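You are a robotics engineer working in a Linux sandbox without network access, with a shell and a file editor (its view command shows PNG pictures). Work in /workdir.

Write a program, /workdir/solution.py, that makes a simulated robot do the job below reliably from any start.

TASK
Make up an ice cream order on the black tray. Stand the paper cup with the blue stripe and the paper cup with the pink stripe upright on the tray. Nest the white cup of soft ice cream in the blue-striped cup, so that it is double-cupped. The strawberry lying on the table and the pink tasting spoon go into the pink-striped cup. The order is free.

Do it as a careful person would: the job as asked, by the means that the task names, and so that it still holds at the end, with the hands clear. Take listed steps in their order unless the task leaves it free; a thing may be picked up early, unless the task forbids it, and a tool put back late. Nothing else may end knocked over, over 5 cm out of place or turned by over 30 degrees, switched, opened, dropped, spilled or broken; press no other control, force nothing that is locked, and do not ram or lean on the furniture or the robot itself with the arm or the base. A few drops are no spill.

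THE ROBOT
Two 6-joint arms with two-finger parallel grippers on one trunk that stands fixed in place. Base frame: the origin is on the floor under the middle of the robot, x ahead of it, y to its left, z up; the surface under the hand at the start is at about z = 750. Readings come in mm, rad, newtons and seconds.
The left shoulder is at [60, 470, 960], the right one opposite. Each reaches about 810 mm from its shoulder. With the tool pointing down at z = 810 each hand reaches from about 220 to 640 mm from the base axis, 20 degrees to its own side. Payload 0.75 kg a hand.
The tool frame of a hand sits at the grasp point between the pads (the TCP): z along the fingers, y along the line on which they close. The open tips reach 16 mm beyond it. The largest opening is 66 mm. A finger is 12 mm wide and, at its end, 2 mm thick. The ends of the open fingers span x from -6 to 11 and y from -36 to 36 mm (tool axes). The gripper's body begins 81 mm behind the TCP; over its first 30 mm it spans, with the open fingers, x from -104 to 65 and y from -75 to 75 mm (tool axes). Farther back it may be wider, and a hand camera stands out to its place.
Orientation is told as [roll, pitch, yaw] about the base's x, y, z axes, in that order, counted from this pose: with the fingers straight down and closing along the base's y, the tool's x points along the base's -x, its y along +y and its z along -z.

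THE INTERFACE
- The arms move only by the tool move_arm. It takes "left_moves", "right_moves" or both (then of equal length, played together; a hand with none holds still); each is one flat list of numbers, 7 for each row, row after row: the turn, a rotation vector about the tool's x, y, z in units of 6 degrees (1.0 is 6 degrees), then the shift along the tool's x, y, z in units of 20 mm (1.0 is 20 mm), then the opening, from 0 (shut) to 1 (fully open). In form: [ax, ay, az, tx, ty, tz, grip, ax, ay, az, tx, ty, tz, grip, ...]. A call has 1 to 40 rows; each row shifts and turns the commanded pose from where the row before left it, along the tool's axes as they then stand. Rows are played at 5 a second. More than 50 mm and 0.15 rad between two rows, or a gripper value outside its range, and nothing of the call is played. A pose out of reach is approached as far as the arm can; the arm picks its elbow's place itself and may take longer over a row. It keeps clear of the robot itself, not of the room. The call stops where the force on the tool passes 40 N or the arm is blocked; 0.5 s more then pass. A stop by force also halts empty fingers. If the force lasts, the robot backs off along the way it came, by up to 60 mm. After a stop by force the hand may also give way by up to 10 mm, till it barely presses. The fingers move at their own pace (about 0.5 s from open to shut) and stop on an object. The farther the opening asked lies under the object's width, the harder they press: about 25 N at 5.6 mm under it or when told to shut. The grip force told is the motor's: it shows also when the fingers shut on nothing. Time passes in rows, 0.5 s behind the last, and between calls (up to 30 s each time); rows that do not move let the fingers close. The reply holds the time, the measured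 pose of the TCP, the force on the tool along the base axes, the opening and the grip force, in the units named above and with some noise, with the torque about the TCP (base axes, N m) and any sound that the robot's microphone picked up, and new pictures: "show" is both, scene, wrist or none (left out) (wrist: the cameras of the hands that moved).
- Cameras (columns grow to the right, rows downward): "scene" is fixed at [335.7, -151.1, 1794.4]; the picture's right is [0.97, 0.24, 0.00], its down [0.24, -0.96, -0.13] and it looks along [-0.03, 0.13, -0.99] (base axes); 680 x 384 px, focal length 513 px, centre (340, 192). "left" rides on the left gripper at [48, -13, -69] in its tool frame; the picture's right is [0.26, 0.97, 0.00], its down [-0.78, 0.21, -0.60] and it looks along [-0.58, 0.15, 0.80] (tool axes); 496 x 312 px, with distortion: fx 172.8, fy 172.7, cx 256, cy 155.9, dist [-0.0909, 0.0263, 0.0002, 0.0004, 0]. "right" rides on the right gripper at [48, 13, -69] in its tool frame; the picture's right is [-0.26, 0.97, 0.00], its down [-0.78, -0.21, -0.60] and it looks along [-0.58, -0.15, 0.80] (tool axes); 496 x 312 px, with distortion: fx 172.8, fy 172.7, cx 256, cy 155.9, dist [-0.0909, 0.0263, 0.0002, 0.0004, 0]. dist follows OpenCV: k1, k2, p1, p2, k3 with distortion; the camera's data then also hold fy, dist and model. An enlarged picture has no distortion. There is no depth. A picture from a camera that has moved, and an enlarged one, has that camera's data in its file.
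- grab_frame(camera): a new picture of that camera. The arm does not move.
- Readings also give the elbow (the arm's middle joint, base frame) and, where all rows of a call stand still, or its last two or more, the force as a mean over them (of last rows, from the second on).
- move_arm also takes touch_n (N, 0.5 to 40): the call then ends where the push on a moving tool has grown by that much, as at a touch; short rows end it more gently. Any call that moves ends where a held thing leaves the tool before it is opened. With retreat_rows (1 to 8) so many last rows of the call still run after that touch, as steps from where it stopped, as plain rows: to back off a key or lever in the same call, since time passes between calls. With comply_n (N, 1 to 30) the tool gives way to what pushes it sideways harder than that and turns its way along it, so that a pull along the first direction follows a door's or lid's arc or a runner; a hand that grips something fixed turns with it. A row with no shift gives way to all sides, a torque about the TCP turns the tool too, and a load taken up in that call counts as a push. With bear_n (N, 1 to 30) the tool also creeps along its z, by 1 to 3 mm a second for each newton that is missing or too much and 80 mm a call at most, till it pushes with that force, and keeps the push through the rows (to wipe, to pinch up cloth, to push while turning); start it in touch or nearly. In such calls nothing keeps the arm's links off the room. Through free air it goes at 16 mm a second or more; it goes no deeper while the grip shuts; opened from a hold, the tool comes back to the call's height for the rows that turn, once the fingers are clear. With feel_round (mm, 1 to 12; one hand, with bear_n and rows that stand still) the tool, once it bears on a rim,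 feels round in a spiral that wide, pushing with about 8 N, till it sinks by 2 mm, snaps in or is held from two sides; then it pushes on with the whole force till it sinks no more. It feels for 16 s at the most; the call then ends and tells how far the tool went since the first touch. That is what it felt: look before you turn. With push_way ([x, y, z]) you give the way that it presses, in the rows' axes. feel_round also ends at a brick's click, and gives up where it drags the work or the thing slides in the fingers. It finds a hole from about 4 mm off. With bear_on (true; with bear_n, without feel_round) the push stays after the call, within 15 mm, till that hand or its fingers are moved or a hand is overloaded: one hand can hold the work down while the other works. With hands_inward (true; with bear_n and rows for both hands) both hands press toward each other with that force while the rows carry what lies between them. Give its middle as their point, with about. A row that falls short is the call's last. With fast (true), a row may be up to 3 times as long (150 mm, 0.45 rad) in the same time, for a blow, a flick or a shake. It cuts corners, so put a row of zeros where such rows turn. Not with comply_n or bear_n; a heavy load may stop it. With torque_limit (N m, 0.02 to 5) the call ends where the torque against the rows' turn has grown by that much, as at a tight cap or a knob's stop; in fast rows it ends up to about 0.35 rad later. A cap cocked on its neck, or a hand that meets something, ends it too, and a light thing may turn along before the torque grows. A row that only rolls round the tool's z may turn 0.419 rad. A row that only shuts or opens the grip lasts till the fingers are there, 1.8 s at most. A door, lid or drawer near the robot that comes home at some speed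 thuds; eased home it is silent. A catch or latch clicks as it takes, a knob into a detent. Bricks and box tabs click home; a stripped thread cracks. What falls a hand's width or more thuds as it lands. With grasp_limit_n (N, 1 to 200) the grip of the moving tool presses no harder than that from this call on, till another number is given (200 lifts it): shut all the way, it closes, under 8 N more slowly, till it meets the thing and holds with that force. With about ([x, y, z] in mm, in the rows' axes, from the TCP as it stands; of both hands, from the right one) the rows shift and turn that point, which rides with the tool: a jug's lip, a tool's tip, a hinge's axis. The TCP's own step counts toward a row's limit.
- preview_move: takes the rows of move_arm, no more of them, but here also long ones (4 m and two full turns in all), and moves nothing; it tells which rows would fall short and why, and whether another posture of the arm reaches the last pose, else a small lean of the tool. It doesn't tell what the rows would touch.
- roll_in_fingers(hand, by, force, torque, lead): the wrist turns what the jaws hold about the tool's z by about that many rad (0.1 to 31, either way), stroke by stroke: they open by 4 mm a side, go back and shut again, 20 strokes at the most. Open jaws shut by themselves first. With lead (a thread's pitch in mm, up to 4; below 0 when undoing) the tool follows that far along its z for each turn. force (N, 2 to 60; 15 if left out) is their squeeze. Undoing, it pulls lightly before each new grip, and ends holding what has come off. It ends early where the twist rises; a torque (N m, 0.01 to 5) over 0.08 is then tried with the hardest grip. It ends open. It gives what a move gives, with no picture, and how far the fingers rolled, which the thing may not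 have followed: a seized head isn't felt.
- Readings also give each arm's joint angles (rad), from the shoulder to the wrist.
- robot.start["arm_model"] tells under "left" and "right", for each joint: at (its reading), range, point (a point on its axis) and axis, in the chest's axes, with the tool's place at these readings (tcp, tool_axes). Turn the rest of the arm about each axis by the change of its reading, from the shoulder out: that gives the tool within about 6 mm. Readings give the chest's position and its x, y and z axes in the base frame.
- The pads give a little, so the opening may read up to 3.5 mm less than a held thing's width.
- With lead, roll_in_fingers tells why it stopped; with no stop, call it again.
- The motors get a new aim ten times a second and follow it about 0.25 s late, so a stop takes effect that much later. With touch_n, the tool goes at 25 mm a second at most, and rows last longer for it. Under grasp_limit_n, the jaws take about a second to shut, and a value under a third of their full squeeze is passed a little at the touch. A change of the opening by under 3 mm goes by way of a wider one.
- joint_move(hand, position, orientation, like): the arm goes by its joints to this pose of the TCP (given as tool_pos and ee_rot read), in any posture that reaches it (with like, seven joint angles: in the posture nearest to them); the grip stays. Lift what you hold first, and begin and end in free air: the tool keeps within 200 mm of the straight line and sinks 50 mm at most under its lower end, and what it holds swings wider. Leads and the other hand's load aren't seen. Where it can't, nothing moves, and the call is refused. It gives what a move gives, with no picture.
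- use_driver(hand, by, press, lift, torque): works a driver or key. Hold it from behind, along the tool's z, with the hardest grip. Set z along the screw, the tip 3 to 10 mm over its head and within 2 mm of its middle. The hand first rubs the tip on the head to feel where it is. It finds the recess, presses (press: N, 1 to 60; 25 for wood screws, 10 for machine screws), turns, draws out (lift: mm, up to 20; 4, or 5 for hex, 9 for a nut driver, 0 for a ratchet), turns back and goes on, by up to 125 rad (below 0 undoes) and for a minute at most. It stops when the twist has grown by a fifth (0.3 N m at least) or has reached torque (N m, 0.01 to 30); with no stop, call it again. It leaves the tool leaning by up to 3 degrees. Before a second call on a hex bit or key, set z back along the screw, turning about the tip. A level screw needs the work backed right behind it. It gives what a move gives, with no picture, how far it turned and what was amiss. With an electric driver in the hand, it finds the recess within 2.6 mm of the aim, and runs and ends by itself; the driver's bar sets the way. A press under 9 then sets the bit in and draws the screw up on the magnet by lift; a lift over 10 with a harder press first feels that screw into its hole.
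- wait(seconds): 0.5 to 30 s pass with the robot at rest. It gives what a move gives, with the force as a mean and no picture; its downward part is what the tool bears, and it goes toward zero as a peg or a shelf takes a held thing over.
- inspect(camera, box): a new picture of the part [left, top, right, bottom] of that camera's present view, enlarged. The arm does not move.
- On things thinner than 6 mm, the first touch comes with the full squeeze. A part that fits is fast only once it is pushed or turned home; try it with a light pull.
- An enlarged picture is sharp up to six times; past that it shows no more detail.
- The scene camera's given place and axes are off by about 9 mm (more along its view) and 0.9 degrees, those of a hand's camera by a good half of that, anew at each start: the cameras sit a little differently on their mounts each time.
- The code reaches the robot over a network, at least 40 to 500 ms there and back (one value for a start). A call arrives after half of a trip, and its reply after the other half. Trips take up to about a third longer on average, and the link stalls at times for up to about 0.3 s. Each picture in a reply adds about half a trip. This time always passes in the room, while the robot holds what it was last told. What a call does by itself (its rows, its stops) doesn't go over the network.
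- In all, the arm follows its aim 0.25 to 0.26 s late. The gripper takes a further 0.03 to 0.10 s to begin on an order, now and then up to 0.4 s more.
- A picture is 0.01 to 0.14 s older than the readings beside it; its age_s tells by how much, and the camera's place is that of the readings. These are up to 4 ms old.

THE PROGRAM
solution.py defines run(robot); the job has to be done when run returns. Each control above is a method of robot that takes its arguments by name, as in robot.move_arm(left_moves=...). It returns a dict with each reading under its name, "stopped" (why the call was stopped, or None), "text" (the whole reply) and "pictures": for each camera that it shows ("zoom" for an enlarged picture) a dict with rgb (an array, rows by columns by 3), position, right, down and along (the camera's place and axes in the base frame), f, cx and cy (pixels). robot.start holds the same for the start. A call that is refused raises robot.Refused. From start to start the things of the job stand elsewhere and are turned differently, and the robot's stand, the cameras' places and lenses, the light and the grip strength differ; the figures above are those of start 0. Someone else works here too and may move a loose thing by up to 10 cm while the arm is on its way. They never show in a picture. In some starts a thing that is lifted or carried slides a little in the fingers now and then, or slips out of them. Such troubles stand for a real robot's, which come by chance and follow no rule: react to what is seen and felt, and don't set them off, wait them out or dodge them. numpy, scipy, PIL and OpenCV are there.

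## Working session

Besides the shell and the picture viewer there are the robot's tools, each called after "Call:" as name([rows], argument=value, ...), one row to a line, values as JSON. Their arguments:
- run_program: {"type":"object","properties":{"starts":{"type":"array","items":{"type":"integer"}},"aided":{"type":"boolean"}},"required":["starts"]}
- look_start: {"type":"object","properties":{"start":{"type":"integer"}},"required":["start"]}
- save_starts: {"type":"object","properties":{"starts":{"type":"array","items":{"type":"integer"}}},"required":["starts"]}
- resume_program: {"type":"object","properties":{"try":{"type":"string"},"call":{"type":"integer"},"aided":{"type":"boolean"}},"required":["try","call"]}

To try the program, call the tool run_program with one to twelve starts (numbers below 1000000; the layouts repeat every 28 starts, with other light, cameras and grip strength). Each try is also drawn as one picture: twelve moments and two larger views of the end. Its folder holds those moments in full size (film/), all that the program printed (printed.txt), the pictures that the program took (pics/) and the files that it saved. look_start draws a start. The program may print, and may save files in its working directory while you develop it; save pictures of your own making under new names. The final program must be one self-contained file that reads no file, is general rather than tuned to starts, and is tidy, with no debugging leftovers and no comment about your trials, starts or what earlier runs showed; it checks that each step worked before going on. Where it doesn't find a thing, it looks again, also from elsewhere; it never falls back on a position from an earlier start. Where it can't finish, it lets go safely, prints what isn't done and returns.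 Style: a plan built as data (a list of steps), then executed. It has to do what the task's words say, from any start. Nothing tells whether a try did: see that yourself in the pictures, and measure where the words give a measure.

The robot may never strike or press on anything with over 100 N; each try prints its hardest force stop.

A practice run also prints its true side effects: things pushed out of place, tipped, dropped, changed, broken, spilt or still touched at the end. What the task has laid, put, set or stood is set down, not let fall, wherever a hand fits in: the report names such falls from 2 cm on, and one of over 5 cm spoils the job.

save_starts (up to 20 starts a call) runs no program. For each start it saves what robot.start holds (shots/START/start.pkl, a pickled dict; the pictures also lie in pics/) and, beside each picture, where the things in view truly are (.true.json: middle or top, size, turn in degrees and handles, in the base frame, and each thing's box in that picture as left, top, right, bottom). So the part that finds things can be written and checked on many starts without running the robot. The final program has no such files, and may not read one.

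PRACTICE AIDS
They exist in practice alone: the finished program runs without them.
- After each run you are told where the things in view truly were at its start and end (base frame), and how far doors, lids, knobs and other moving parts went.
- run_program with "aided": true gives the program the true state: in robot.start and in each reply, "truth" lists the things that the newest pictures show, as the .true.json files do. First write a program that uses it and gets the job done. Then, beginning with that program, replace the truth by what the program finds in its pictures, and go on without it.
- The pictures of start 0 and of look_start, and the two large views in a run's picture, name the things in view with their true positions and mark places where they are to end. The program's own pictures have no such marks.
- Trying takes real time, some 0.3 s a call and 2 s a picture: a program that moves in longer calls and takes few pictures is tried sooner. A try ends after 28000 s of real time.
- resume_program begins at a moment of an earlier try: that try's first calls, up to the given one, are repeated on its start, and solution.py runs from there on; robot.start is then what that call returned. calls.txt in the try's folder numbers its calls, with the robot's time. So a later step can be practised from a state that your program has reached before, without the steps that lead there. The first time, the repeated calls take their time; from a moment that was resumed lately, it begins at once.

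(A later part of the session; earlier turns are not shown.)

View /workdir/chk2.png

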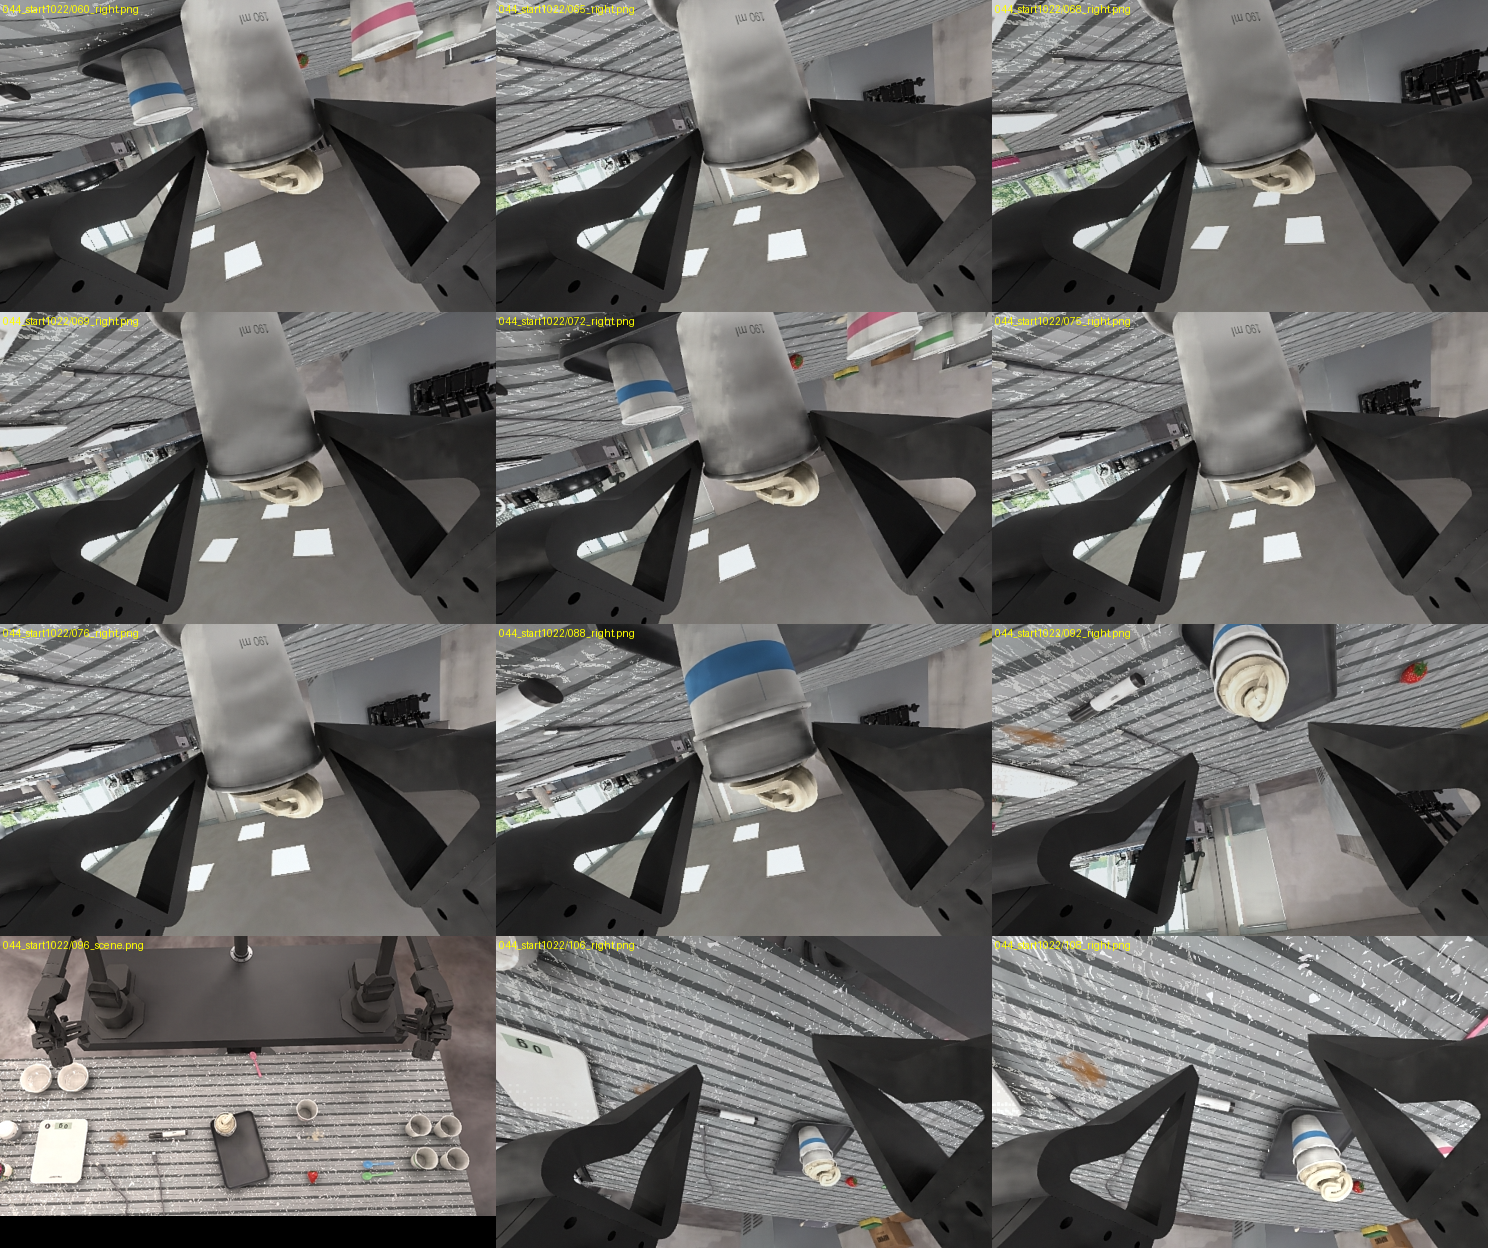

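Call:
run_program(starts=[1032,1033,1034,1035,50407,61218,72329,83440,94551,105662,216773,327884])

```text
start 1032: the program ran to its end; ended at 319 s after 162 calls; force stops 0; side effects: none; picture: runs/045_start1032/film.png
truly, at the start (base frame, mm): blue striped paper cup middle [223.0, -211.0, 786.0], turned -67.0 degrees; serving tray middle [440.0, -80.0, 758.0], turned 0.0 degrees; small white ice cream cup middle [234.0, -329.0, 804.0], turned 9.0 degrees; pink striped paper cup middle [367.0, 259.0, 786.0], turned 38.0 degrees; strawberry middle [504.0, 203.0, 765.0], turned -131.0 degrees; tasting spoon middle [207.0, 0.0, 752.0], turned 108.0 degrees; marker pen middle [450.0, -320.0, 759.0], turned -85.0 degrees; data lead plug middle [528.0, -365.0, 753.0], turned -165.0 degrees; tasting spoon middle [571.0, 403.0, 752.0], turned -89.0 degrees
truly, at the end (base frame, mm): blue striped paper cup middle [437.0, -157.0, 790.0], turned -106.0 degrees; serving tray middle [440.0, -80.0, 758.0], turned 0.0 degrees; small white ice cream cup middle [437.0, -157.0, 834.0], turned -40.0 degrees; pink striped paper cup middle [418.0, -13.0, 790.0], turned -101.0 degrees; strawberry middle [415.0, -17.0, 778.0], turned 103.0 degrees; tasting spoon middle [442.0, -17.0, 809.0], turned -152.0 degrees; sundae bowl middle [240.0, -670.0, 773.0], turned -90.0 degrees; marker pen middle [450.0, -320.0, 759.0], turned -85.0 degrees; green striped paper cup middle [565.0, 540.0, 786.0], turned 160.0 degrees; kitchen scale tare button middle [414.0, -745.0, 769.0], slid to -0.0 (shut 0.0, open 2.0); kitchen scale middle [500.0, -690.0, 759.0], turned -90.0 degrees; data lead plug middle [556.0, -552.0, 753.0], turned -140.0 degrees; data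 lead plug middle [528.0, -365.0, 753.0], turned -165.0 degrees; paper cup middle [570.0, 640.0, 786.0], turned 110.0 degrees; sundae bowl middle [240.0, -805.0, 773.0], turned -90.0 degrees; tasting spoon middle [571.0, 403.0, 752.0], turned -89.0 degrees
truly, parts that move: kitchen scale tare button slides from 0 (shut) to 2 (open) mm: -0 at the start, -0 to -0 on the way, -0 at the end

start 1033: the program ran to its end; ended at 331 s after 177 calls; force stops 0; side effects: none; picture: runs/045_start1033/film.png
truly, at the start (base frame, mm): blue striped paper cup middle [283.0, -72.0, 786.0], turned -22.0 degrees; serving tray middle [557.0, -33.0, 758.0], turned -6.0 degrees; small white ice cream cup middle [338.0, -249.0, 804.0], turned 135.0 degrees; pink striped paper cup middle [471.0, 292.0, 786.0], turned 167.0 degrees; strawberry middle [588.0, 160.0, 765.0], turned 66.0 degrees; tasting spoon middle [342.0, 215.0, 752.0], turned -76.0 degrees; marker pen middle [500.0, -270.0, 759.0], turned -85.0 degrees; data lead plug middle [578.0, -315.0, 753.0], turned -165.0 degrees; tasting spoon middle [621.0, 453.0, 752.0], turned -89.0 degrees; tasting spoon middle [657.0, 445.0, 752.0], turned -85.0 degrees
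truly, at the end (base frame, mm): blue striped paper cup middle [545.0, -105.0, 790.0], turned -117.0 degrees; serving tray middle [557.0, -33.0, 758.0], turned -6.0 degrees; small white ice cream cup middle [545.0, -105.0, 833.0], turned -155.0 degrees; pink striped paper cup middle [543.0, 44.0, 790.0], turned -75.0 degrees; strawberry middle [535.0, 45.0, 776.0], turned -28.0 degrees; tasting spoon middle [534.0, 34.0, 804.0], turned 4.0 degrees; sundae bowl middle [290.0, -620.0, 773.0], turned -90.0 degrees; paper cup middle [505.0, 590.0, 786.0], turned -40.0 degrees; sundae bowl middle [290.0, -755.0, 773.0], turned -90.0 degrees; kitchen scale tare button middle [464.0, -695.0, 769.0], slid to -0.0 (shut 0.0, open 2.0); paper cup middle [510.0, 690.0, 786.0], turned -90.0 degrees; kitchen scale middle [550.0, -640.0, 759.0], turned -90.0 degrees; green striped paper cup middle [615.0, 590.0, 786.0], turned 160.0 degrees; marker pen middle [500.0, -270.0, 759.0], turned -85.0 degrees; data lead plug middle [606.0, -502.0, 753.0], turned -140.0 degrees; tasting spoon middle [621.0, 453.0, 752.0], turned -89.0 degrees
truly, parts that move: kitchen scale tare button slides from 0 (shut) to 2 (open) mm: -0 at the start, -0 to -0 on the way, -0 at the end; dial turns from 0 (shut) to 355 (open) degrees: 0 at the start, 0 to 0 on the way, 0 at the end
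Trying again: the spoon is no longer where it was.

start 1034: the program ran to its end; ended at 289 s after 163 calls; force stops 0; side effects: none; picture: runs/045_start1034/film.png
truly, at the start (base frame, mm): blue striped paper cup middle [337.0, -53.0, 786.0], turned -100.0 degrees; serving tray middle [611.0, -50.0, 758.0], turned 0.0 degrees; small white ice cream cup middle [299.0, -246.0, 804.0], turned 62.0 degrees; pink striped paper cup middle [428.0, 241.0, 786.0], turned 75.0 degrees; strawberry middle [659.0, 173.0, 765.0], turned -32.0 degrees; tasting spoon middle [287.0, 114.0, 752.0], turned -102.0 degrees; marker pen middle [500.0, -270.0, 759.0], turned -85.0 degrees; data lead plug middle [578.0, -315.0, 753.0], turned -165.0 degrees
truly, at the end (base frame, mm): blue striped paper cup middle [573.0, -119.0, 790.0], turned -179.0 degrees; serving tray middle [611.0, -50.0, 758.0], turned 0.0 degrees; small white ice cream cup middle [573.0, -119.0, 834.0], turned 153.0 degrees; pink striped paper cup middle [593.0, 32.0, 790.0], turned -20.0 degrees; strawberry middle [586.0, 30.0, 776.0], turned -41.0 degrees; tasting spoon middle [599.0, 21.0, 804.0], turned 76.0 degrees; sundae bowl middle [290.0, -620.0, 773.0], turned -90.0 degrees; paper cup middle [505.0, 590.0, 786.0], turned -40.0 degrees; kitchen scale tare button middle [464.0, -695.0, 769.0], slid to -0.0 (shut 0.0, open 2.0); sundae bowl middle [290.0, -755.0, 773.0], turned -90.0 degrees; paper cup middle [510.0, 690.0, 786.0], turned -90.0 degrees; kitchen scale middle [550.0, -640.0, 759.0], turned -90.0 degrees; marker pen middle [500.0, -270.0, 759.0], turned -85.0 degrees; green striped paper cup middle [615.0, 590.0, 786.0], turned 160.0 degrees; data lead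 plug middle [606.0, -502.0, 753.0], turned -140.0 degrees; tasting spoon middle [621.0, 453.0, 752.0], turned -89.0 degrees
truly, parts that move: kitchen scale tare button slides from 0 (shut) to 2 (open) mm: -0 at the start, -0 to -0 on the way, -0 at the end; dial turns from 0 (shut) to 355 (open) degrees: 0 at the start, 0 to 0 on the way, 0 at the end

start 1035: the program ran to its end; ended at 303 s after 153 calls; force stops 0; side effects: none; picture: runs/045_start1035/film.png
truly, at the start (base frame, mm): blue striped paper cup middle [257.0, -31.0, 786.0], turned 42.0 degrees; serving tray middle [544.0, -24.0, 758.0], turned 79.0 degrees; small white ice cream cup middle [267.0, -207.0, 804.0], turned -58.0 degrees; pink striped paper cup middle [414.0, 248.0, 786.0], turned 146.0 degrees; strawberry middle [541.0, 115.0, 765.0], turned 17.0 degrees; tasting spoon middle [309.0, 185.0, 752.0], turned -71.0 degrees; marker pen middle [500.0, -270.0, 759.0], turned -85.0 degrees; data lead plug middle [578.0, -315.0, 753.0], turned -165.0 degrees
truly, at the end (base frame, mm): blue striped paper cup middle [573.0, -54.0, 790.0], turned -51.0 degrees; serving tray middle [544.0, -24.0, 758.0], turned 79.0 degrees; small white ice cream cup middle [573.0, -54.0, 833.0], turned 107.0 degrees; pink striped paper cup middle [471.0, 17.0, 790.0], turned -34.0 degrees; strawberry middle [476.0, 20.0, 779.0], turned -87.0 degrees; tasting spoon middle [466.0, -7.0, 810.0], turned 40.0 degrees; sundae bowl middle [290.0, -620.0, 773.0], turned -90.0 degrees; kitchen scale tare button middle [464.0, -695.0, 769.0], slid to -0.0 (shut 0.0, open 2.0); sundae bowl middle [290.0, -755.0, 773.0], turned -90.0 degrees; kitchen scale middle [550.0, -640.0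, 759.0], turned -90.0 degrees; marker pen middle [500.0, -270.0, 759.0], turned -85.0 degrees; data lead plug middle [606.0, -502.0, 753.0], turned -140.0 degrees; tasting spoon middle [621.0, 453.0, 752.0], turned -89.0 degrees; data lead plug middle [578.0, -315.0, 753.0], turned -165.0 degrees
truly, parts that move: kitchen scale tare button slides from 0 (shut) to 2 (open) mm: -0 at the start, -0 to -0 on the way, -0 at the end; dial turns from 0 (shut) to 355 (open) degrees: 0 at the start, 0 to 0 on the way, 0 at the end

start 50407: the program ran to its end; ended at 329 s after 181 calls; force stops 0; side effects: none; picture: runs/045_start50407/film.png
truly, at the start (base frame, mm): blue striped paper cup middle [273.0, -148.0, 786.0], turned -89.0 degrees; serving tray middle [626.0, -100.0, 758.0], turned -90.0 degrees; small white ice cream cup middle [384.0, -116.0, 804.0], turned -75.0 degrees; pink striped paper cup middle [495.0, 199.0, 786.0], turned -133.0 degrees; strawberry middle [663.0, 150.0, 765.0], turned 78.0 degrees; tasting spoon middle [351.0, 2.0, 752.0], turned -84.0 degrees; marker pen middle [550.0, -320.0, 759.0], turned -85.0 degrees
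truly, at the end (base frame, mm): blue striped paper cup middle [555.0, -106.0, 790.0], turned 28.0 degrees; serving tray middle [626.0, -100.0, 758.0], turned -90.0 degrees; small white ice cream cup middle [555.0, -106.0, 834.0], turned -149.0 degrees; pink striped paper cup middle [663.0, -132.0, 790.0], turned 85.0 degrees; strawberry middle [667.0, -131.0, 778.0], turned -94.0 degrees; tasting spoon middle [672.0, -121.0, 804.0], turned -177.0 degrees; sundae bowl middle [340.0, -670.0, 773.0], turned -90.0 degrees; paper cup middle [555.0, 540.0, 786.0], turned -40.0 degrees; paper cup middle [560.0, 640.0, 786.0], turned -90.0 degrees; sundae bowl middle [340.0, -805.0, 773.0], turned -90.0 degrees; kitchen scale tare button middle [514.0, -745.0, 769.0], slid to -0.0 (shut 0.0, open 2.0); marker pen middle [550.0, -320.0, 759.0], turned -85.0 degrees; kitchen scale middle [600.0, -690.0, 759.0], turned -90.0 degrees
truly, parts that move: kitchen scale tare button slides from 0 (shut) to 2 (open) mm: -0 at the start, -0 to -0 on the way, -0 at the end

start 61218: the program ran to its end; ended at 321 s after 171 calls; force stops 0; side effects: none; picture: runs/045_start61218/film.png
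truly, at the start (base frame, mm): blue striped paper cup middle [275.0, -132.0, 786.0], turned -161.0 degrees; serving tray middle [547.0, -98.0, 758.0], turned -86.0 degrees; small white ice cream cup middle [361.0, -348.0, 804.0], turned -22.0 degrees; pink striped paper cup middle [409.0, 208.0, 786.0], turned 43.0 degrees; strawberry middle [532.0, 225.0, 765.0], turned -35.0 degrees; tasting spoon middle [308.0, 12.0, 752.0], turned -18.0 degrees; marker pen middle [500.0, -320.0, 759.0], turned -85.0 degrees; data lead plug middle [578.0, -365.0, 753.0], turned -165.0 degrees
truly, at the end (base frame, mm): blue striped paper cup middle [472.0, -81.0, 790.0], turned 87.0 degrees; serving tray middle [547.0, -98.0, 758.0], turned -87.0 degrees; small white ice cream cup middle [472.0, -81.0, 834.0], turned 48.0 degrees; pink striped paper cup middle [581.0, -124.0, 790.0], turned 99.0 degrees; strawberry middle [578.0, -122.0, 773.0], turned -77.0 degrees; tasting spoon middle [603.0, -127.0, 810.0], turned -127.0 degrees; sundae bowl middle [290.0, -670.0, 773.0], turned -90.0 degrees; paper cup middle [505.0, 540.0, 786.0], turned -40.0 degrees; paper cup middle [510.0, 640.0, 786.0], turned -90.0 degrees; kitchen scale tare button middle [464.0, -745.0, 769.0], slid to -0.0 (shut 0.0, open 2.0); marker pen middle [500.0, -320.0, 759.0], turned -85.0 degrees; sundae bowl middle [290.0, -805.0, 773.0], turned -90.0 degrees; green striped paper cup middle [615.0, 540.0, 786.0], turned 160.0 degrees; kitchen scale middle [550.0, -690.0, 759.0], turned -90.0 degrees; data lead plug middle [606.0, -552.0, 753.0], turned -140.0 degrees; data lead plug middle [578.0, -365.0, 753.0], turned -165.0 degrees
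truly, parts that move: kitchen scale tare button slides from 0 (shut) to 2 (open) mm: -0 at the start, -0 to -0 on the way, -0 at the end

start 72329: the program crashed; ended at 251 s after 167 calls; force stops 0; side effects: served cup is still touched; picture: runs/045_start72329/film.png
truly, at the start (base frame, mm): blue striped paper cup middle [290.0, -112.0, 786.0], turned -124.0 degrees; serving tray middle [497.0, -92.0, 758.0], turned -104.0 degrees; small white ice cream cup middle [351.0, -297.0, 804.0], turned -80.0 degrees; pink striped paper cup middle [420.0, 245.0, 786.0], turned 86.0 degrees; strawberry middle [509.0, 219.0, 765.0], turned -117.0 degrees; tasting spoon middle [321.0, 75.0, 752.0], turned -100.0 degrees; marker pen middle [450.0, -320.0, 759.0], turned -85.0 degrees; tasting spoon middle [571.0, 403.0, 752.0], turned -89.0 degrees; data lead plug middle [528.0, -365.0, 753.0], turned -165.0 degrees; tasting spoon middle [607.0, 395.0, 752.0], turned -85.0 degrees; paper cup middle [455.0, 540.0, 786.0], turned -40.0 degrees
truly, at the end (base frame, mm): blue striped paper cup middle [526.0, -126.0, 790.0], turned 134.0 degrees; serving tray middle [497.0, -93.0, 758.0], turned -103.0 degrees; small white ice cream cup middle [331.0, -84.0, 892.0], turned 21.0 degrees; pink striped paper cup middle [434.0, -54.0, 790.0], turned -147.0 degrees; strawberry middle [441.0, -52.0, 777.0], turned -161.0 degrees; tasting spoon middle [427.0, -73.0, 808.0], turned 10.0 degrees; marker pen middle [450.0, -320.0, 759.0], turned -85.0 degrees; paper cup middle [455.0, 540.0, 786.0], turned -40.0 degrees; paper cup middle [460.0, 640.0, 786.0], turned -90.0 degrees; data lead plug middle [528.0, -365.0, 753.0], turned -165.0 degrees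; green striped paper cup middle [565.0, 540.0, 786.0], turned 160.0 degrees; paper cup middle [570.0, 640.0, 786.0], turned 110.0 degrees; tasting spoon middle [571.0, 403.0, 752.0], turned -89.0 degrees; tasting spoon middle [607.0, 395.0, 752.0], turned -85.0 degrees
truly, parts that move: kitchen scale tare button slides from 0 (shut) to 2 (open) mm: -0 at the start, -0 to -0 on the way, -0 at the end
s no free way to [301.  16. 849.].
While letting go: the right arm finds no free way to [301.  16. 849.].
Trying again: the right arm finds no free way to [ 300. -500. 1050.].
While letting go: the right arm finds no free way to [301.  16. 849.].
While letting go: the right arm finds no free way to [301.  16. 849.].
While letting go: the right arm finds no free way to [301.  16. 849.].
Trying again: the right arm finds no free way to [ 300. -500. 1050.].
While letting go: the right arm finds no free way to [301.  16. 849.].
While letting go: the right arm finds no free way to [301.  16. 849.].
While letting go: the right arm finds no free way to [301.  16. 849.].
Trying again: the right arm finds no free way to [ 300. -500. 1050.].
While letting go: the right arm finds no free way to [301.  16. 849.].
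While letting go: the right arm finds no free way to [301.  16. 849.].
While letting go: the right arm finds no free way to [301.  16. 849.].
Trying again: the right arm finds no free way to [ 300. -500. 1050.].
While letting go: the right arm finds no free way to [301.  16. 849.].
While letting go: the right arm finds no free way to [301.  16. 849.].
While letting go: the right arm finds no free way to [301.  16. 849.].
Trying again: the right arm finds no free way to [ 300. -500. 1050.].
While letting go: the right arm finds no free way to [301.  16. 849.].
While letting go: the right arm finds no free way to [301.  16. 849.].
While letting go: the right arm finds no free way to [301.  16. 849.].
Trying again: the right arm finds no free way to [ 300. -500. 1050.].
While letting go: the right arm finds no free way to [301.  16. 849.].
While letting go: the right arm finds no free way to [301.  16. 849.].
While letting go: the right arm finds no free way to [301.  16. 849.].
Traceback (most recent call last):
  File "solution.py", line 1761, in run
    worker.take_turn(None)
    ~~~~~~~~~~~~~~~~^^^^^^
  File "solution.py", line 1529, in take_turn
    self.travel(other, *mirrored(other.side, PARKED))
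    ~~~~~~~~~~~^^^^^^^^^^^^^^^^^^^^^^^^^^^^^^^^^^^^^^
  File "solution.py", line 1520, in travel
    raise Trouble(f"the {arm.side} arm finds no free way to {np.round(tcp)}")
<run_path>.Trouble: the right arm finds no free way to [ 300. -500. 1050.]

start 83440: the program ran to its end; ended at 287 s after 146 calls; force stops 0; side effects: none; picture: runs/045_start83440/film.png
truly, at the start (base frame, mm): blue striped paper cup middle [314.0, -99.0, 786.0], turned -132.0 degrees; serving tray middle [547.0, -141.0, 758.0], turned 96.0 degrees; small white ice cream cup middle [282.0, -239.0, 804.0], turned 174.0 degrees; pink striped paper cup middle [261.0, 171.0, 786.0], turned -129.0 degrees; strawberry middle [480.0, 166.0, 765.0], turned -82.0 degrees; tasting spoon middle [321.0, 49.0, 752.0], turned 100.0 degrees; marker pen middle [450.0, -320.0, 759.0], turned -85.0 degrees; data lead plug middle [528.0, -365.0, 753.0], turned -165.0 degrees; tasting spoon middle [571.0, 403.0, 752.0], turned -89.0 degrees
truly, at the end (base frame, mm): blue striped paper cup middle [477.0, -124.0, 790.0], turned -136.0 degrees; serving tray middle [547.0, -141.0, 758.0], turned 96.0 degrees; small white ice cream cup middle [477.0, -124.0, 833.0], turned -116.0 degrees; pink striped paper cup middle [587.0, -164.0, 790.0], turned 174.0 degrees; strawberry middle [589.0, -165.0, 777.0], turned 157.0 degrees; tasting spoon middle [571.0, -144.0, 811.0], turned -24.0 degrees; paper cup middle [455.0, 540.0, 786.0], turned -40.0 degrees; sundae bowl middle [240.0, -670.0, 773.0], turned -90.0 degrees; paper cup middle [460.0, 640.0, 786.0], turned -90.0 degrees; marker pen middle [450.0, -320.0, 759.0], turned -85.0 degrees; green striped paper cup middle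 [565.0, 540.0, 786.0], turned 160.0 degrees; kitchen scale tare button middle [414.0, -745.0, 769.0], slid to -0.0 (shut 0.0, open 2.0); data lead plug middle [556.0, -552.0, 753.0], turned -140.0 degrees; data lead plug middle [528.0, -365.0, 753.0], turned -165.0 degrees; kitchen scale middle [500.0, -690.0, 759.0], turned -90.0 degrees; paper cup middle [570.0, 640.0, 786.0], turned 110.0 degrees
truly, parts that move: kitchen scale tare button slides from 0 (shut) to 2 (open) mm: -0 at the start, -0 to -0 on the way, -0 at the end

start 94551: the program ran to its end; ended at 281 s after 161 calls; force stops 0; side effects: none; picture: runs/045_start94551/film.png
truly, at the start (base frame, mm): blue striped paper cup middle [326.0, 74.0, 786.0], turned -160.0 degrees; serving tray middle [650.0, 130.0, 758.0], turned 172.0 degrees; small white ice cream cup middle [352.0, -144.0, 804.0], turned 15.0 degrees; pink striped paper cup middle [478.0, 300.0, 786.0], turned 35.0 degrees; strawberry middle [617.0, 401.0, 765.0], turned 122.0 degrees; tasting spoon middle [261.0, 256.0, 752.0], turned 82.0 degrees; marker pen middle [550.0, -120.0, 759.0], turned -85.0 degrees
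truly, at the end (base frame, mm): blue striped paper cup middle [664.0, 211.0, 790.0], turned 146.0 degrees; serving tray middle [650.0, 130.0, 758.0], turned 172.0 degrees; small white ice cream cup middle [664.0, 211.0, 833.0], turned 55.0 degrees; pink striped paper cup middle [615.0, 102.0, 790.0], turned -86.0 degrees; strawberry middle [610.0, 102.0, 773.0], turned -47.0 degrees; tasting spoon middle [621.0, 120.0, 807.0], turned -53.0 degrees; sundae bowl middle [340.0, -470.0, 773.0], turned -90.0 degrees; sundae bowl middle [340.0, -605.0, 773.0], turned -90.0 degrees; kitchen scale tare button middle [514.0, -545.0, 769.0], slid to -0.0 (shut 0.0, open 2.0); measuring jug middle [370.0, -810.0, 822.0], turned -70.0 degrees; kitchen scale middle [600.0, -490.0, 759.0], turned -90.0 degrees; paper cup middle [555.0, 740.0, 786.0], turned -40.0 degrees
truly, parts that move: dial turns from 0 (shut) to 355 (open) degrees: 0 at the start, 0 to 0 on the way, 0 at the end; kitchen scale tare button slides from 0 (shut) to 2 (open) mm: -0 at the start, -0 to -0 on the way, -0 at the end

start 105662: the program ran to its end; ended at 366 s after 197 calls; force stops 0; side effects: none; picture: runs/045_start105662/film.png
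truly, at the start (base frame, mm): blue striped paper cup middle [262.0, -158.0, 786.0], turned 128.0 degrees; serving tray middle [542.0, -90.0, 758.0], turned 111.0 degrees; small white ice cream cup middle [269.0, -284.0, 804.0], turned -53.0 degrees; pink striped paper cup middle [456.0, 175.0, 786.0], turned -103.0 degrees; strawberry middle [596.0, 146.0, 765.0], turned 152.0 degrees; tasting spoon middle [302.0, -45.0, 752.0], turned -19.0 degrees; marker pen middle [450.0, -320.0, 759.0], turned -85.0 degrees; data lead plug middle [528.0, -365.0, 753.0], turned -165.0 degrees
truly, at the end (base frame, mm): blue striped paper cup middle [459.0, -95.0, 790.0], turned -49.0 degrees; serving tray middle [542.0, -90.0, 758.0], turned 111.0 degrees; small white ice cream cup middle [459.0, -95.0, 832.0], turned 18.0 degrees; pink striped paper cup middle [589.0, -103.0, 790.0], turned -139.0 degrees; strawberry middle [581.0, -105.0, 773.0], turned 72.0 degrees; tasting spoon middle [605.0, -110.0, 806.0], turned 101.0 degrees; paper cup middle [455.0, 540.0, 786.0], turned -40.0 degrees; sundae bowl middle [240.0, -670.0, 773.0], turned -90.0 degrees; paper cup middle [460.0, 640.0, 786.0], turned -90.0 degrees; marker pen middle [450.0, -320.0, 759.0], turned -85.0 degrees; green striped paper cup middle [565.0, 540.0, 786.0], turned 160.0 degrees; kitchen scale tare button middle [414.0, -745.0, 769.0], slid to -0.0 (shut 0.0, open 2.0); data lead plug middle [556.0, -552.0, 753.0], turned -140.0 degrees; data lead plug middle [528.0, -365.0, 753.0], turned -165.0 degrees; kitchen scale middle [500.0, -690.0, 759.0], turned -90.0 degrees; paper cup middle [570.0, 640.0, 786.0], turned 110.0 degrees
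truly, parts that move: kitchen scale tare button slides from 0 (shut) to 2 (open) mm: -0 at the start, -0 to -0 on the way, -0 at the end

start 216773: the program ran to its end; ended at 308 s after 172 calls; force stops 0; side effects: none; picture: runs/045_start216773/film.png
truly, at the start (base frame, mm): blue striped paper cup middle [283.0, -72.0, 786.0], turned -22.0 degrees; serving tray middle [557.0, -33.0, 758.0], turned -6.0 degrees; small white ice cream cup middle [338.0, -249.0, 804.0], turned 135.0 degrees; pink striped paper cup middle [471.0, 292.0, 786.0], turned 167.0 degrees; strawberry middle [588.0, 160.0, 765.0], turned 66.0 degrees; tasting spoon middle [342.0, 215.0, 752.0], turned -76.0 degrees; marker pen middle [500.0, -270.0, 759.0], turned -85.0 degrees; data lead plug middle [578.0, -315.0, 753.0], turned -165.0 degrees; tasting spoon middle [621.0, 453.0, 752.0], turned -89.0 degrees; paper cup middle [505.0, 590.0, 786.0], turned -40.0 degrees
truly, at the end (base frame, mm): blue striped paper cup middle [547.0, -105.0, 790.0], turned -128.0 degrees; serving tray middle [557.0, -33.0, 758.0], turned -6.0 degrees; small white ice cream cup middle [547.0, -105.0, 834.0], turned -152.0 degrees; pink striped paper cup middle [537.0, 44.0, 790.0], turned 16.0 degrees; strawberry middle [534.0, 48.0, 771.0], turned -107.0 degrees; tasting spoon middle [548.0, 24.0, 810.0], turned 92.0 degrees; sundae bowl middle [290.0, -620.0, 773.0], turned -90.0 degrees; paper cup middle [505.0, 590.0, 786.0], turned -40.0 degrees; kitchen scale tare button middle [464.0, -695.0, 769.0], slid to -0.0 (shut 0.0, open 2.0); sundae bowl middle [290.0, -755.0, 773.0], turned -90.0 degrees; kitchen scale middle [550.0, -640.0, 759.0], turned -90.0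 degrees; marker pen middle [500.0, -270.0, 759.0], turned -85.0 degrees; data lead plug middle [606.0, -502.0, 753.0], turned -140.0 degrees; tasting spoon middle [621.0, 453.0, 752.0], turned -89.0 degrees; data lead plug middle [578.0, -315.0, 753.0], turned -165.0 degrees; dial middle [480.0, -820.0, 798.0], turned to 0.0 degrees (shut 0.0, open 355.0)
truly, parts that move: kitchen scale tare button slides from 0 (shut) to 2 (open) mm: -0 at the start, -0 to -0 on the way, -0 at the end; dial turns from 0 (shut) to 355 (open) degrees: 0 at the start, 0 to 0 on the way, 0 at the end

start 327884: the program ran to its end; ended at 282 s after 157 calls; force stops 0; side effects: none; picture: runs/045_start327884/film.png
truly, at the start (base frame, mm): blue striped paper cup middle [224.0, -154.0, 786.0], turned -30.0 degrees; serving tray middle [440.0, -80.0, 758.0], turned 0.0 degrees; small white ice cream cup middle [237.0, -297.0, 804.0], turned 56.0 degrees; pink striped paper cup middle [399.0, 130.0, 786.0], turned -102.0 degrees; strawberry middle [611.0, 49.0, 765.0], turned 138.0 degrees; tasting spoon middle [245.0, -27.0, 752.0], turned -73.0 degrees; marker pen middle [450.0, -320.0, 759.0], turned -85.0 degrees
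truly, at the end (base frame, mm): blue striped paper cup middle [438.0, -158.0, 790.0], turned -67.0 degrees; serving tray middle [440.0, -80.0, 758.0], turned 0.0 degrees; small white ice cream cup middle [438.0, -158.0, 834.0], turned 6.0 degrees; pink striped paper cup middle [435.0, -4.0, 790.0], turned -47.0 degrees; strawberry middle [440.0, 0.0, 774.0], turned 155.0 degrees; tasting spoon middle [450.0, -3.0, 805.0], turned -135.0 degrees; paper cup middle [455.0, 540.0, 786.0], turned -40.0 degrees; sundae bowl middle [240.0, -670.0, 773.0], turned -90.0 degrees; paper cup middle [460.0, 640.0, 786.0], turned -90.0 degrees; marker pen middle [450.0, -320.0, 759.0], turned -85.0 degrees; green striped paper cup middle [565.0, 540.0, 786.0], turned 160.0 degrees; kitchen scale tare button middle [414.0, -745.0, 769.0], slid to -0.0 (shut 0.0, open 2.0); data lead plug middle [556.0, -552.0, 753.0], turned -140.0 degrees; kitchen scale middle [500.0, -690.0, 759.0], turned -90.0 degrees; data lead plug middle [528.0, -365.0, 753.0], turned -165.0 degrees; paper cup middle [570.0, 640.0, 786.0], turned 110.0 degrees
truly, parts that move: kitchen scale tare button slides from 0 (shut) to 2 (open) mm: -0 at the start, -0 to -0 on the way, -0 at the end
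```

```bash
cd /workdir; cat runs/043_start1016/printed.txt; ls runs/043_start1016/pics | grep png | tr '\n' ' '; grep -v "move_arm$\|grab_frame$\|inspect$" runs/043_start1016/calls.txt; cat mk.sh; cat ed.py; wc -l dev.py; ls src
```

```text
Trying again: the spoon is no longer where it was.
Trying again: the left arm stopped short: a pose was out of reach.
000_left.png 000_right.png 000_scene.png 003_scene.png 004_zoom.png 007_left.png 009_left.png 013_right.png 016_right.png 023_left.png 025_left.png 028_left.png 032_scene.png 033_zoom.png 036_left.png 038_left.png 042_right.png 045_right.png 050_left.png 052_left.png 063_scene.png 064_zoom.png 067_left.png 069_left.png 073_right.png 076_right.png 081_left.png 083_left.png 095_scene.png 097_left.png 101_left.png 103_left.png 106_left.png 115_left.png 119_left.png 122_left.png 127_scene.png 129_left.png 131_left.png 140_left.png 145_left.png 147_left.png 156_left.png 157_scene.png 161_left.png 162_scene.png 172_left.png 179_right.png 181_right.png 187_right.png 188_scene.png 190_right.png 191_scene.png 197_right.png 202_right.png 204_right.png 210_right.png 211_scene.png 213_right.png 217_right.png 220_right.png 221_right.png 224_right.png 226_right.png 227_right.png 237_right.png 241_right.png 243_scene.png 245_left.png 247_left.png 248_zoom.png 251_right.png 254_right.png 1 2.1 s joint_move
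2 4.1 s joint_move
44 100.9 s joint_move
72 168.2 s joint_move
#!/bin/bash
# mk.sh [dev]: builds solution.py from src
cd /workdir
python3 - "$@" <<'P'
import glob,sys
s='\n\n\n'.join(open(f).read().strip('\n') for f in sorted(glob.glob('src/[a-y]_*.py')))+'\n'
for x in sys.argv[1:]: s+=open(x+'.py').read()
open('solution.py','w').write(s); compile(s,'solution.py','exec'); print(len(s.split('\n')),'lines')
P
def sub(p, a, b, new):
    s=open(p).read(); i=s.index(a); j=s.index(b,i) if b else len(s); open(p,'w').write(s[:i]+new+s[j:])
def rep(p, old, new):
    s=open(p).read(); assert s.count(old)==1,(p,old,s.count(old)); open(p,'w').write(s.replace(old,new))
a,b,c,d,e,f,g,h,w=['/workdir/src/'+n+'.py' for n in 'a_cam b_level c_mount d_kin e_arm f_see g_things h_plan i_work'.split()]
134 dev.py
a_cam.py
b_level.py
c_mount.py
d_kin.py
e_arm.py
f_see.py
g_things.py
h_plan.py
i_work.py
```

```bash
cd /workdir && head -8 runs/045_start72329/printed.txt; ls runs/045_start72329/pics | grep png | tail -22 | tr '\n' ' '; tail -42 runs/045_start72329/calls.txt | tr '\n' ';'; cat dev.py
```

```text
Trying again: the right arm finds no free way to [ 534. -126.  907.].
While letting go: the right arm finds no free way to [301.  16. 849.].
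While letting go: the right arm finds no free way to [301.  16. 849.].
While letting go: the right arm finds no free way to [301.  16. 849.].
Trying again: the right arm finds no free way to [ 300. -500. 1050.].
While letting go: the right arm finds no free way to [301.  16. 849.].
While letting go: the right arm finds no free way to [301.  16. 849.].
While letting go: the right arm finds no free way to [301.  16. 849.].
174_right.png 175_right.png 176_right.png 177_right.png 178_right.png 179_right.png 180_right.png 181_right.png 182_right.png 183_right.png 184_right.png 185_right.png 186_right.png 187_right.png 188_right.png 189_right.png 190_right.png 191_right.png 192_right.png 193_right.png 194_right.png 195_right.png 126 228.4 s move_arm;127 230.3 s move_arm;128 230.4 s grab_frame;129 230.7 s grab_frame;130 237.8 s move_arm;131 238.6 s move_arm;132 238.9 s grab_frame;133 239.2 s grab_frame;134 239.5 s grab_frame;135 239.9 s grab_frame;136 240.2 s grab_frame;137 240.6 s grab_frame;138 240.9 s grab_frame;139 241.3 s grab_frame;140 241.6 s grab_frame;141 242.0 s grab_frame;142 242.3 s grab_frame;143 242.6 s grab_frame;144 243.0 s grab_frame;145 243.3 s grab_frame;146 243.6 s grab_frame;147 244.0 s grab_frame;148 244.3 s grab_frame;149 244.6 s grab_frame;150 245.0 s grab_frame;151 245.3 s grab_frame;152 245.6 s grab_frame;153 246.0 s grab_frame;154 246.3 s grab_frame;155 246.6 s grab_frame;156 246.9 s grab_frame;157 247.2 s grab_frame;158 247.6 s grab_frame;159 247.9 s grab_frame;160 248.2 s grab_frame;161 248.5 s grab_frame;162 248.9 s grab_frame;163 249.2 s grab_frame;164 249.5 s grab_frame;165 249.8 s grab_frame;166 250.1 s grab_frame;167 250.4 s grab_frame;

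# ---- development logging ----
import pickle, time, traceback
np.set_printoptions(precision=1, suppress=True, linewidth=220)
import builtins
LOGFILE = open("log.txt", "w")
def print(*a, **k):
    builtins.print(*a, file=LOGFILE, flush=True)
    if a and str(a[0]).startswith(("Trying", "Not done", "While", "wall")): builtins.print(*a)
D = dict(views=[], last=None, n=0, truth=[], log=[])
NAMES = {'blue cup': 'blue striped paper cup', 'pink cup': 'pink striped paper cup', 'white cup': 'small white ice cream cup', 'strawberry': 'strawberry', 'tray': 'serving tray', 'spoon': 'tasting spoon'}
def truth_of(name, near=None):
    c = [t for t in D['truth'] if t['name'] == NAMES.get(name) or name == 'cup' and 'cup' in t['name']]
    if name == 'spoon' and near is None: near = np.array([300, 0, 750])
    if near is not None: c.sort(key=lambda t: np.linalg.norm(np.array(t['centre'][:2]) - near[:2]))
    return c[0] if c else None
class Logged:
    def __init__(s, r): s._r = r; s.start = r.start; s.Refused = r.Refused
    def __getattr__(s, n):
        f = getattr(s._r, n)
        def g(**k):
            rep = f(**k); D['n'] += 1; D['last'] = rep
            if rep.get('pictures'): D['truth'] = rep.get('truth', [])
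            if rep.get('stopped'): print('   !! call', D['n'], n, rep['stopped'][:200])
            for line in rep['text'].split('\n'):
                if 'sound' in line or 'heard' in line or 'thud' in line: print('   !! call', D['n'], line[:200])
            D['log'].append((n, k, {a: b for a, b in rep.items() if a not in ('pictures', 'arm_model')}))
            return rep
        return g
def keep(v, name, **k):
    v.number = len(D['views']); D['views'].append(dict(view={a: b for a, b in v.__dict__.items() if a != 'tints'}, truth=D['truth'], name=f"{len(D['views'])} c{D['n']} {name}", **k))
def patch(cls, name):
    old = getattr(cls, name)
    def deco(f):
        setattr(cls, name, lambda *a, **k: f(old, *a, **k))
    return deco
@patch(Arm, 'look')
def _(old, arm, off):
    n = len(arm.sightings); before = arm.pose[0]; v = old(arm, off)
    keep(v, arm.side, pose=arm.pose, opening=arm.opening, mount=arm.mount, held=arm.held and arm.held.name, grip=arm.held and tuple(arm.grip))
    msg = f"  [{v.number} c{D['n']}] {arm.side} look at tcp {arm.pose[0]} " + (f"corr {arm.pose[0]-before}" if len(arm.sightings) > n else 'NOT LEVELLED')
    if arm.held:
        t = truth_of(arm.held.name, arm.pose[0]); att = arm.pose[1] @ arm.grip.axes.T
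        mid = arm.pose[0] - att @ arm.grip.tcp + att[:, 2] * {'white cup': 54, 'spoon': 0, 'strawberry': 0}.get(arm.held.name, 35.5)
        if t: msg += f" | held {arm.held.name} model-true {mid - t['centre']} tilt {t['tilt']} op {arm.opening} sq {arm.squeeze}"
    print(msg); return v
@patch(Arm, 'holds')
def _(old, arm):
    before = arm.grip; D['snap'] = D['held'] = None; r = old(arm)
    if D['snap'] is None and arm.held.name != 'x': arm.snapshot()
    t = truth_of(arm.held.name, arm.pose[0]); att = arm.pose[1] @ arm.grip.axes.T
    mid = arm.pose[0] - att @ arm.grip.tcp + att[:, 2] * {'white cup': 54, 'spoon': 0, 'strawberry': 0}.get(arm.held.name, 35.5)
    print(f"  [{D['snap'].number} c{D['n']}] holds {arm.held.name}: {r} {D['held']} refit {arm.grip.tcp - before.tcp} turn {np.degrees(angle_between(arm.grip.axes, before.axes)):.0f} op {arm.opening} sq {arm.squeeze} tcp {arm.pose[0]}" + (f" model-true {mid - t['centre']} tilt {t['tilt']} vs {np.degrees(np.arccos(att[2, 2])):.0f}" if t else ''))
    return r
@patch(Arm, 'snapshot')
def _(old, arm):
    v = D['snap'] = old(arm); keep(v, arm.side + ' snap', pose=arm.pose, opening=arm.opening, mount=arm.mount, held=arm.held and arm.held.name, grip=arm.held and tuple(arm.grip)); return v
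@patch(Arm, 'pinch_up')
def _(old, arm, *a, **kw):
    n = len(D['log']); p = arm.pose[0] - arm.read_pose[0]; print('    pinch from', arm.pose[0]); old(arm, *a, **kw)
    for _, k, r in D['log'][n:]: print('       ', r[arm.side + '_tool_pos'] + p, 'F', r[arm.side + '_contact_force'], 'op', r[arm.side + '_opening'], r[arm.side + '_gripper_force'], 't', r['clock'])
@patch(Worker, 'scene')
def _(old, w):
    v = old(w); keep(v, 'scene'); print(f"  [{v.number} c{D['n']}] scene, offset", w.stripe_offset); return v
@patch(Worker, 'enlarged')
def _(old, w, point):
    v = old(w, point); keep(v, 'zoom'); return v
def logged_sight(old, thing, view, world, middle, reach):
    D['score'] = None; before = thing.place; ok = old(thing, view, world, middle, reach)
    t = truth_of(thing.name, thing.place); msg = f"      {thing.name}: " + ('found' if ok else 'NOT FOUND') + f" {D['score']}"
    if ok: msg += f" {thing.place} in {thing.holder and thing.holder.name} {getattr(thing, 'colour', '') if thing.name == 'cup' else ''}" + ('' if before is None else f" moved {np.linalg.norm(thing.place - before):.1f}")
    if ok and t and not isinstance(thing.holder, Cup) or ok and t and isinstance(thing, Cup):
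        msg += f" err {(thing.place - t['centre'])[:2]}"
        if not isinstance(thing, Cup): msg += f" yaw err {(np.degrees(thing.yaw) - t['yaw'] + 90 * isinstance(thing, Tray) + 180) % 360 - 180:.0f}"
    if t and (not ok or t['tilt'] > 3 or isinstance(thing.holder, Cup)): msg += f" true {t['centre']} tilt {t['tilt']} z {t['foot_top_z']}"
    print(msg); return ok
for c in (Tray, Cup, IceCream, Loose): patch(c, 'sight')(logged_sight)
_find_cups, _find_shapes, _fit_tray, _area = find_cups, find_shapes, fit_tray, area_in_cup
def find_cups(*a):
    r = _find_cups(*a); D['score'] = [round(float(c[1]), 2) for c in r[:3]]; return r
def find_shapes(*a):
    r = _find_shapes(*a); D['score'] = [round(float(c[2]), 2) for c in r[:3]]; return r
def fit_tray(*a):
    r = _fit_tray(*a); D['score'] = round(float(r[1]), 2); return r
def area_in_cup(*a):
    r = _area(*a); D['score'] = (D['score'], int(r)); return r
@patch(Worker, 'carry_out')
def _(old, w, step):
    print(f"STEP {step.side} {step.thing} -> {step.target} {step.spot} (call {D['n']}, t {D['last'].get('clock')})"); return old(w, step)
@patch(Worker, 'survey')
def _(old, w):
    print(f"SURVEY (call {D['n']})"); old(w); print('   missing', [t.name for t in w.world.missing()], 'left', jobs_left(w.world), 'others', [c.place[:2] for c in w.world.other_cups], 'shift', [a.shift for a in w.arms.values()], 'lean', [np.degrees(Rotation.from_matrix(a.lean).as_rotvec()[:2]) for a in w.arms.values()])
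@patch(Arm, 'fingers')
def _(old, arm, width, rows=3, **k):
    r = old(arm, width, rows, **k); tilt = np.degrees(np.arccos(-arm.pose[1][2, 2]))
    print(f"    c{D['n']} fingers {width:.0f}: opening {arm.opening} squeeze {arm.squeeze} tcp {arm.pose[0]} tilt {tilt:.0f} stretch {stretch(arm.q):.0f}"); return r
@patch(Arm, 'settle')
def _(old, arm, tcp, axes, tol, tries):
    e = arm.pose[0] - tcp; old(arm, tcp, axes, tol, tries)
    if np.linalg.norm(arm.pose[0] - tcp) > 1.5 * tol or np.linalg.norm(e) > 7: print(f"    c{D['n']} settle({tol}) {e} -> {arm.pose[0] - tcp}")
_fhc = fit_held_cup
def fit_held_cup(view, foot, att, *a):
    f, at, s = r = _fhc(view, foot, att, *a); D['held'] = f"s{s:.2f} d{(f - foot) @ att} r{np.degrees(Rotation.from_matrix(att.T @ at).as_rotvec()[:2]).round()}"; return r
_fit_cup = fit_cup
def fit_cup(*a):
    r = _fit_cup(*a); D['fit'] = (r[0] - a[1], round(float(r[1]), 2)); return r
@patch(Worker, 'in_place')
def _(old, w, arm, thing):
    D['fit'] = None; r = old(w, arm, thing); t = truth_of(thing.name, thing.place)
    print(f"      in place {thing.name}: {r} {D['fit']}", t and (thing.place - t['centre'])[:2]); return r
_climb = climb
def climb(*a):
    r = _climb(*a)
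    if D.get('rel'):
        t = truth_of('white cup'); arm = D['rel']
        print(f"      [{D['snap'].number} c{D['n']}] release fit {r[1]:.2f} d {r[0] - a[1]} at {r[0]} tcp {arm.pose[0]} sq {arm.squeeze}", t and (t['centre'], t['tilt']))
    return r
@patch(IceCream, 'release')
def _(old, thing, arm, target):
    D['rel'] = arm
    try: return old(thing, arm, target)
    finally: D['rel'] = None
_run = run
def run(robot):
    t = time.time()
    for side in SIGN:
        if robot.start[side + '_opening'] < 64 and robot.start[side + '_gripper_force'] < 1:
            r = robot.move_arm(**{side + '_moves': [0, 0, 0, 0, 0, 0, 1] * 5}, show='wrist'); p = robot.start.setdefault('pictures', {}); p.update(r['pictures']); robot.start.update(r); robot.start['pictures'] = p
    for side in SIGN:
        if side not in robot.start.setdefault('pictures', {}): robot.start['pictures'].update(robot.grab_frame(camera=side)['pictures'])
    try: _run(Logged(robot))
    finally:
        pickle.dump(D['views'], open('views.pkl', 'wb')); pickle.dump(D['log'], open('log.pkl', 'wb')); print('wall', round(time.time() - t), 'calls', D['n'])
```

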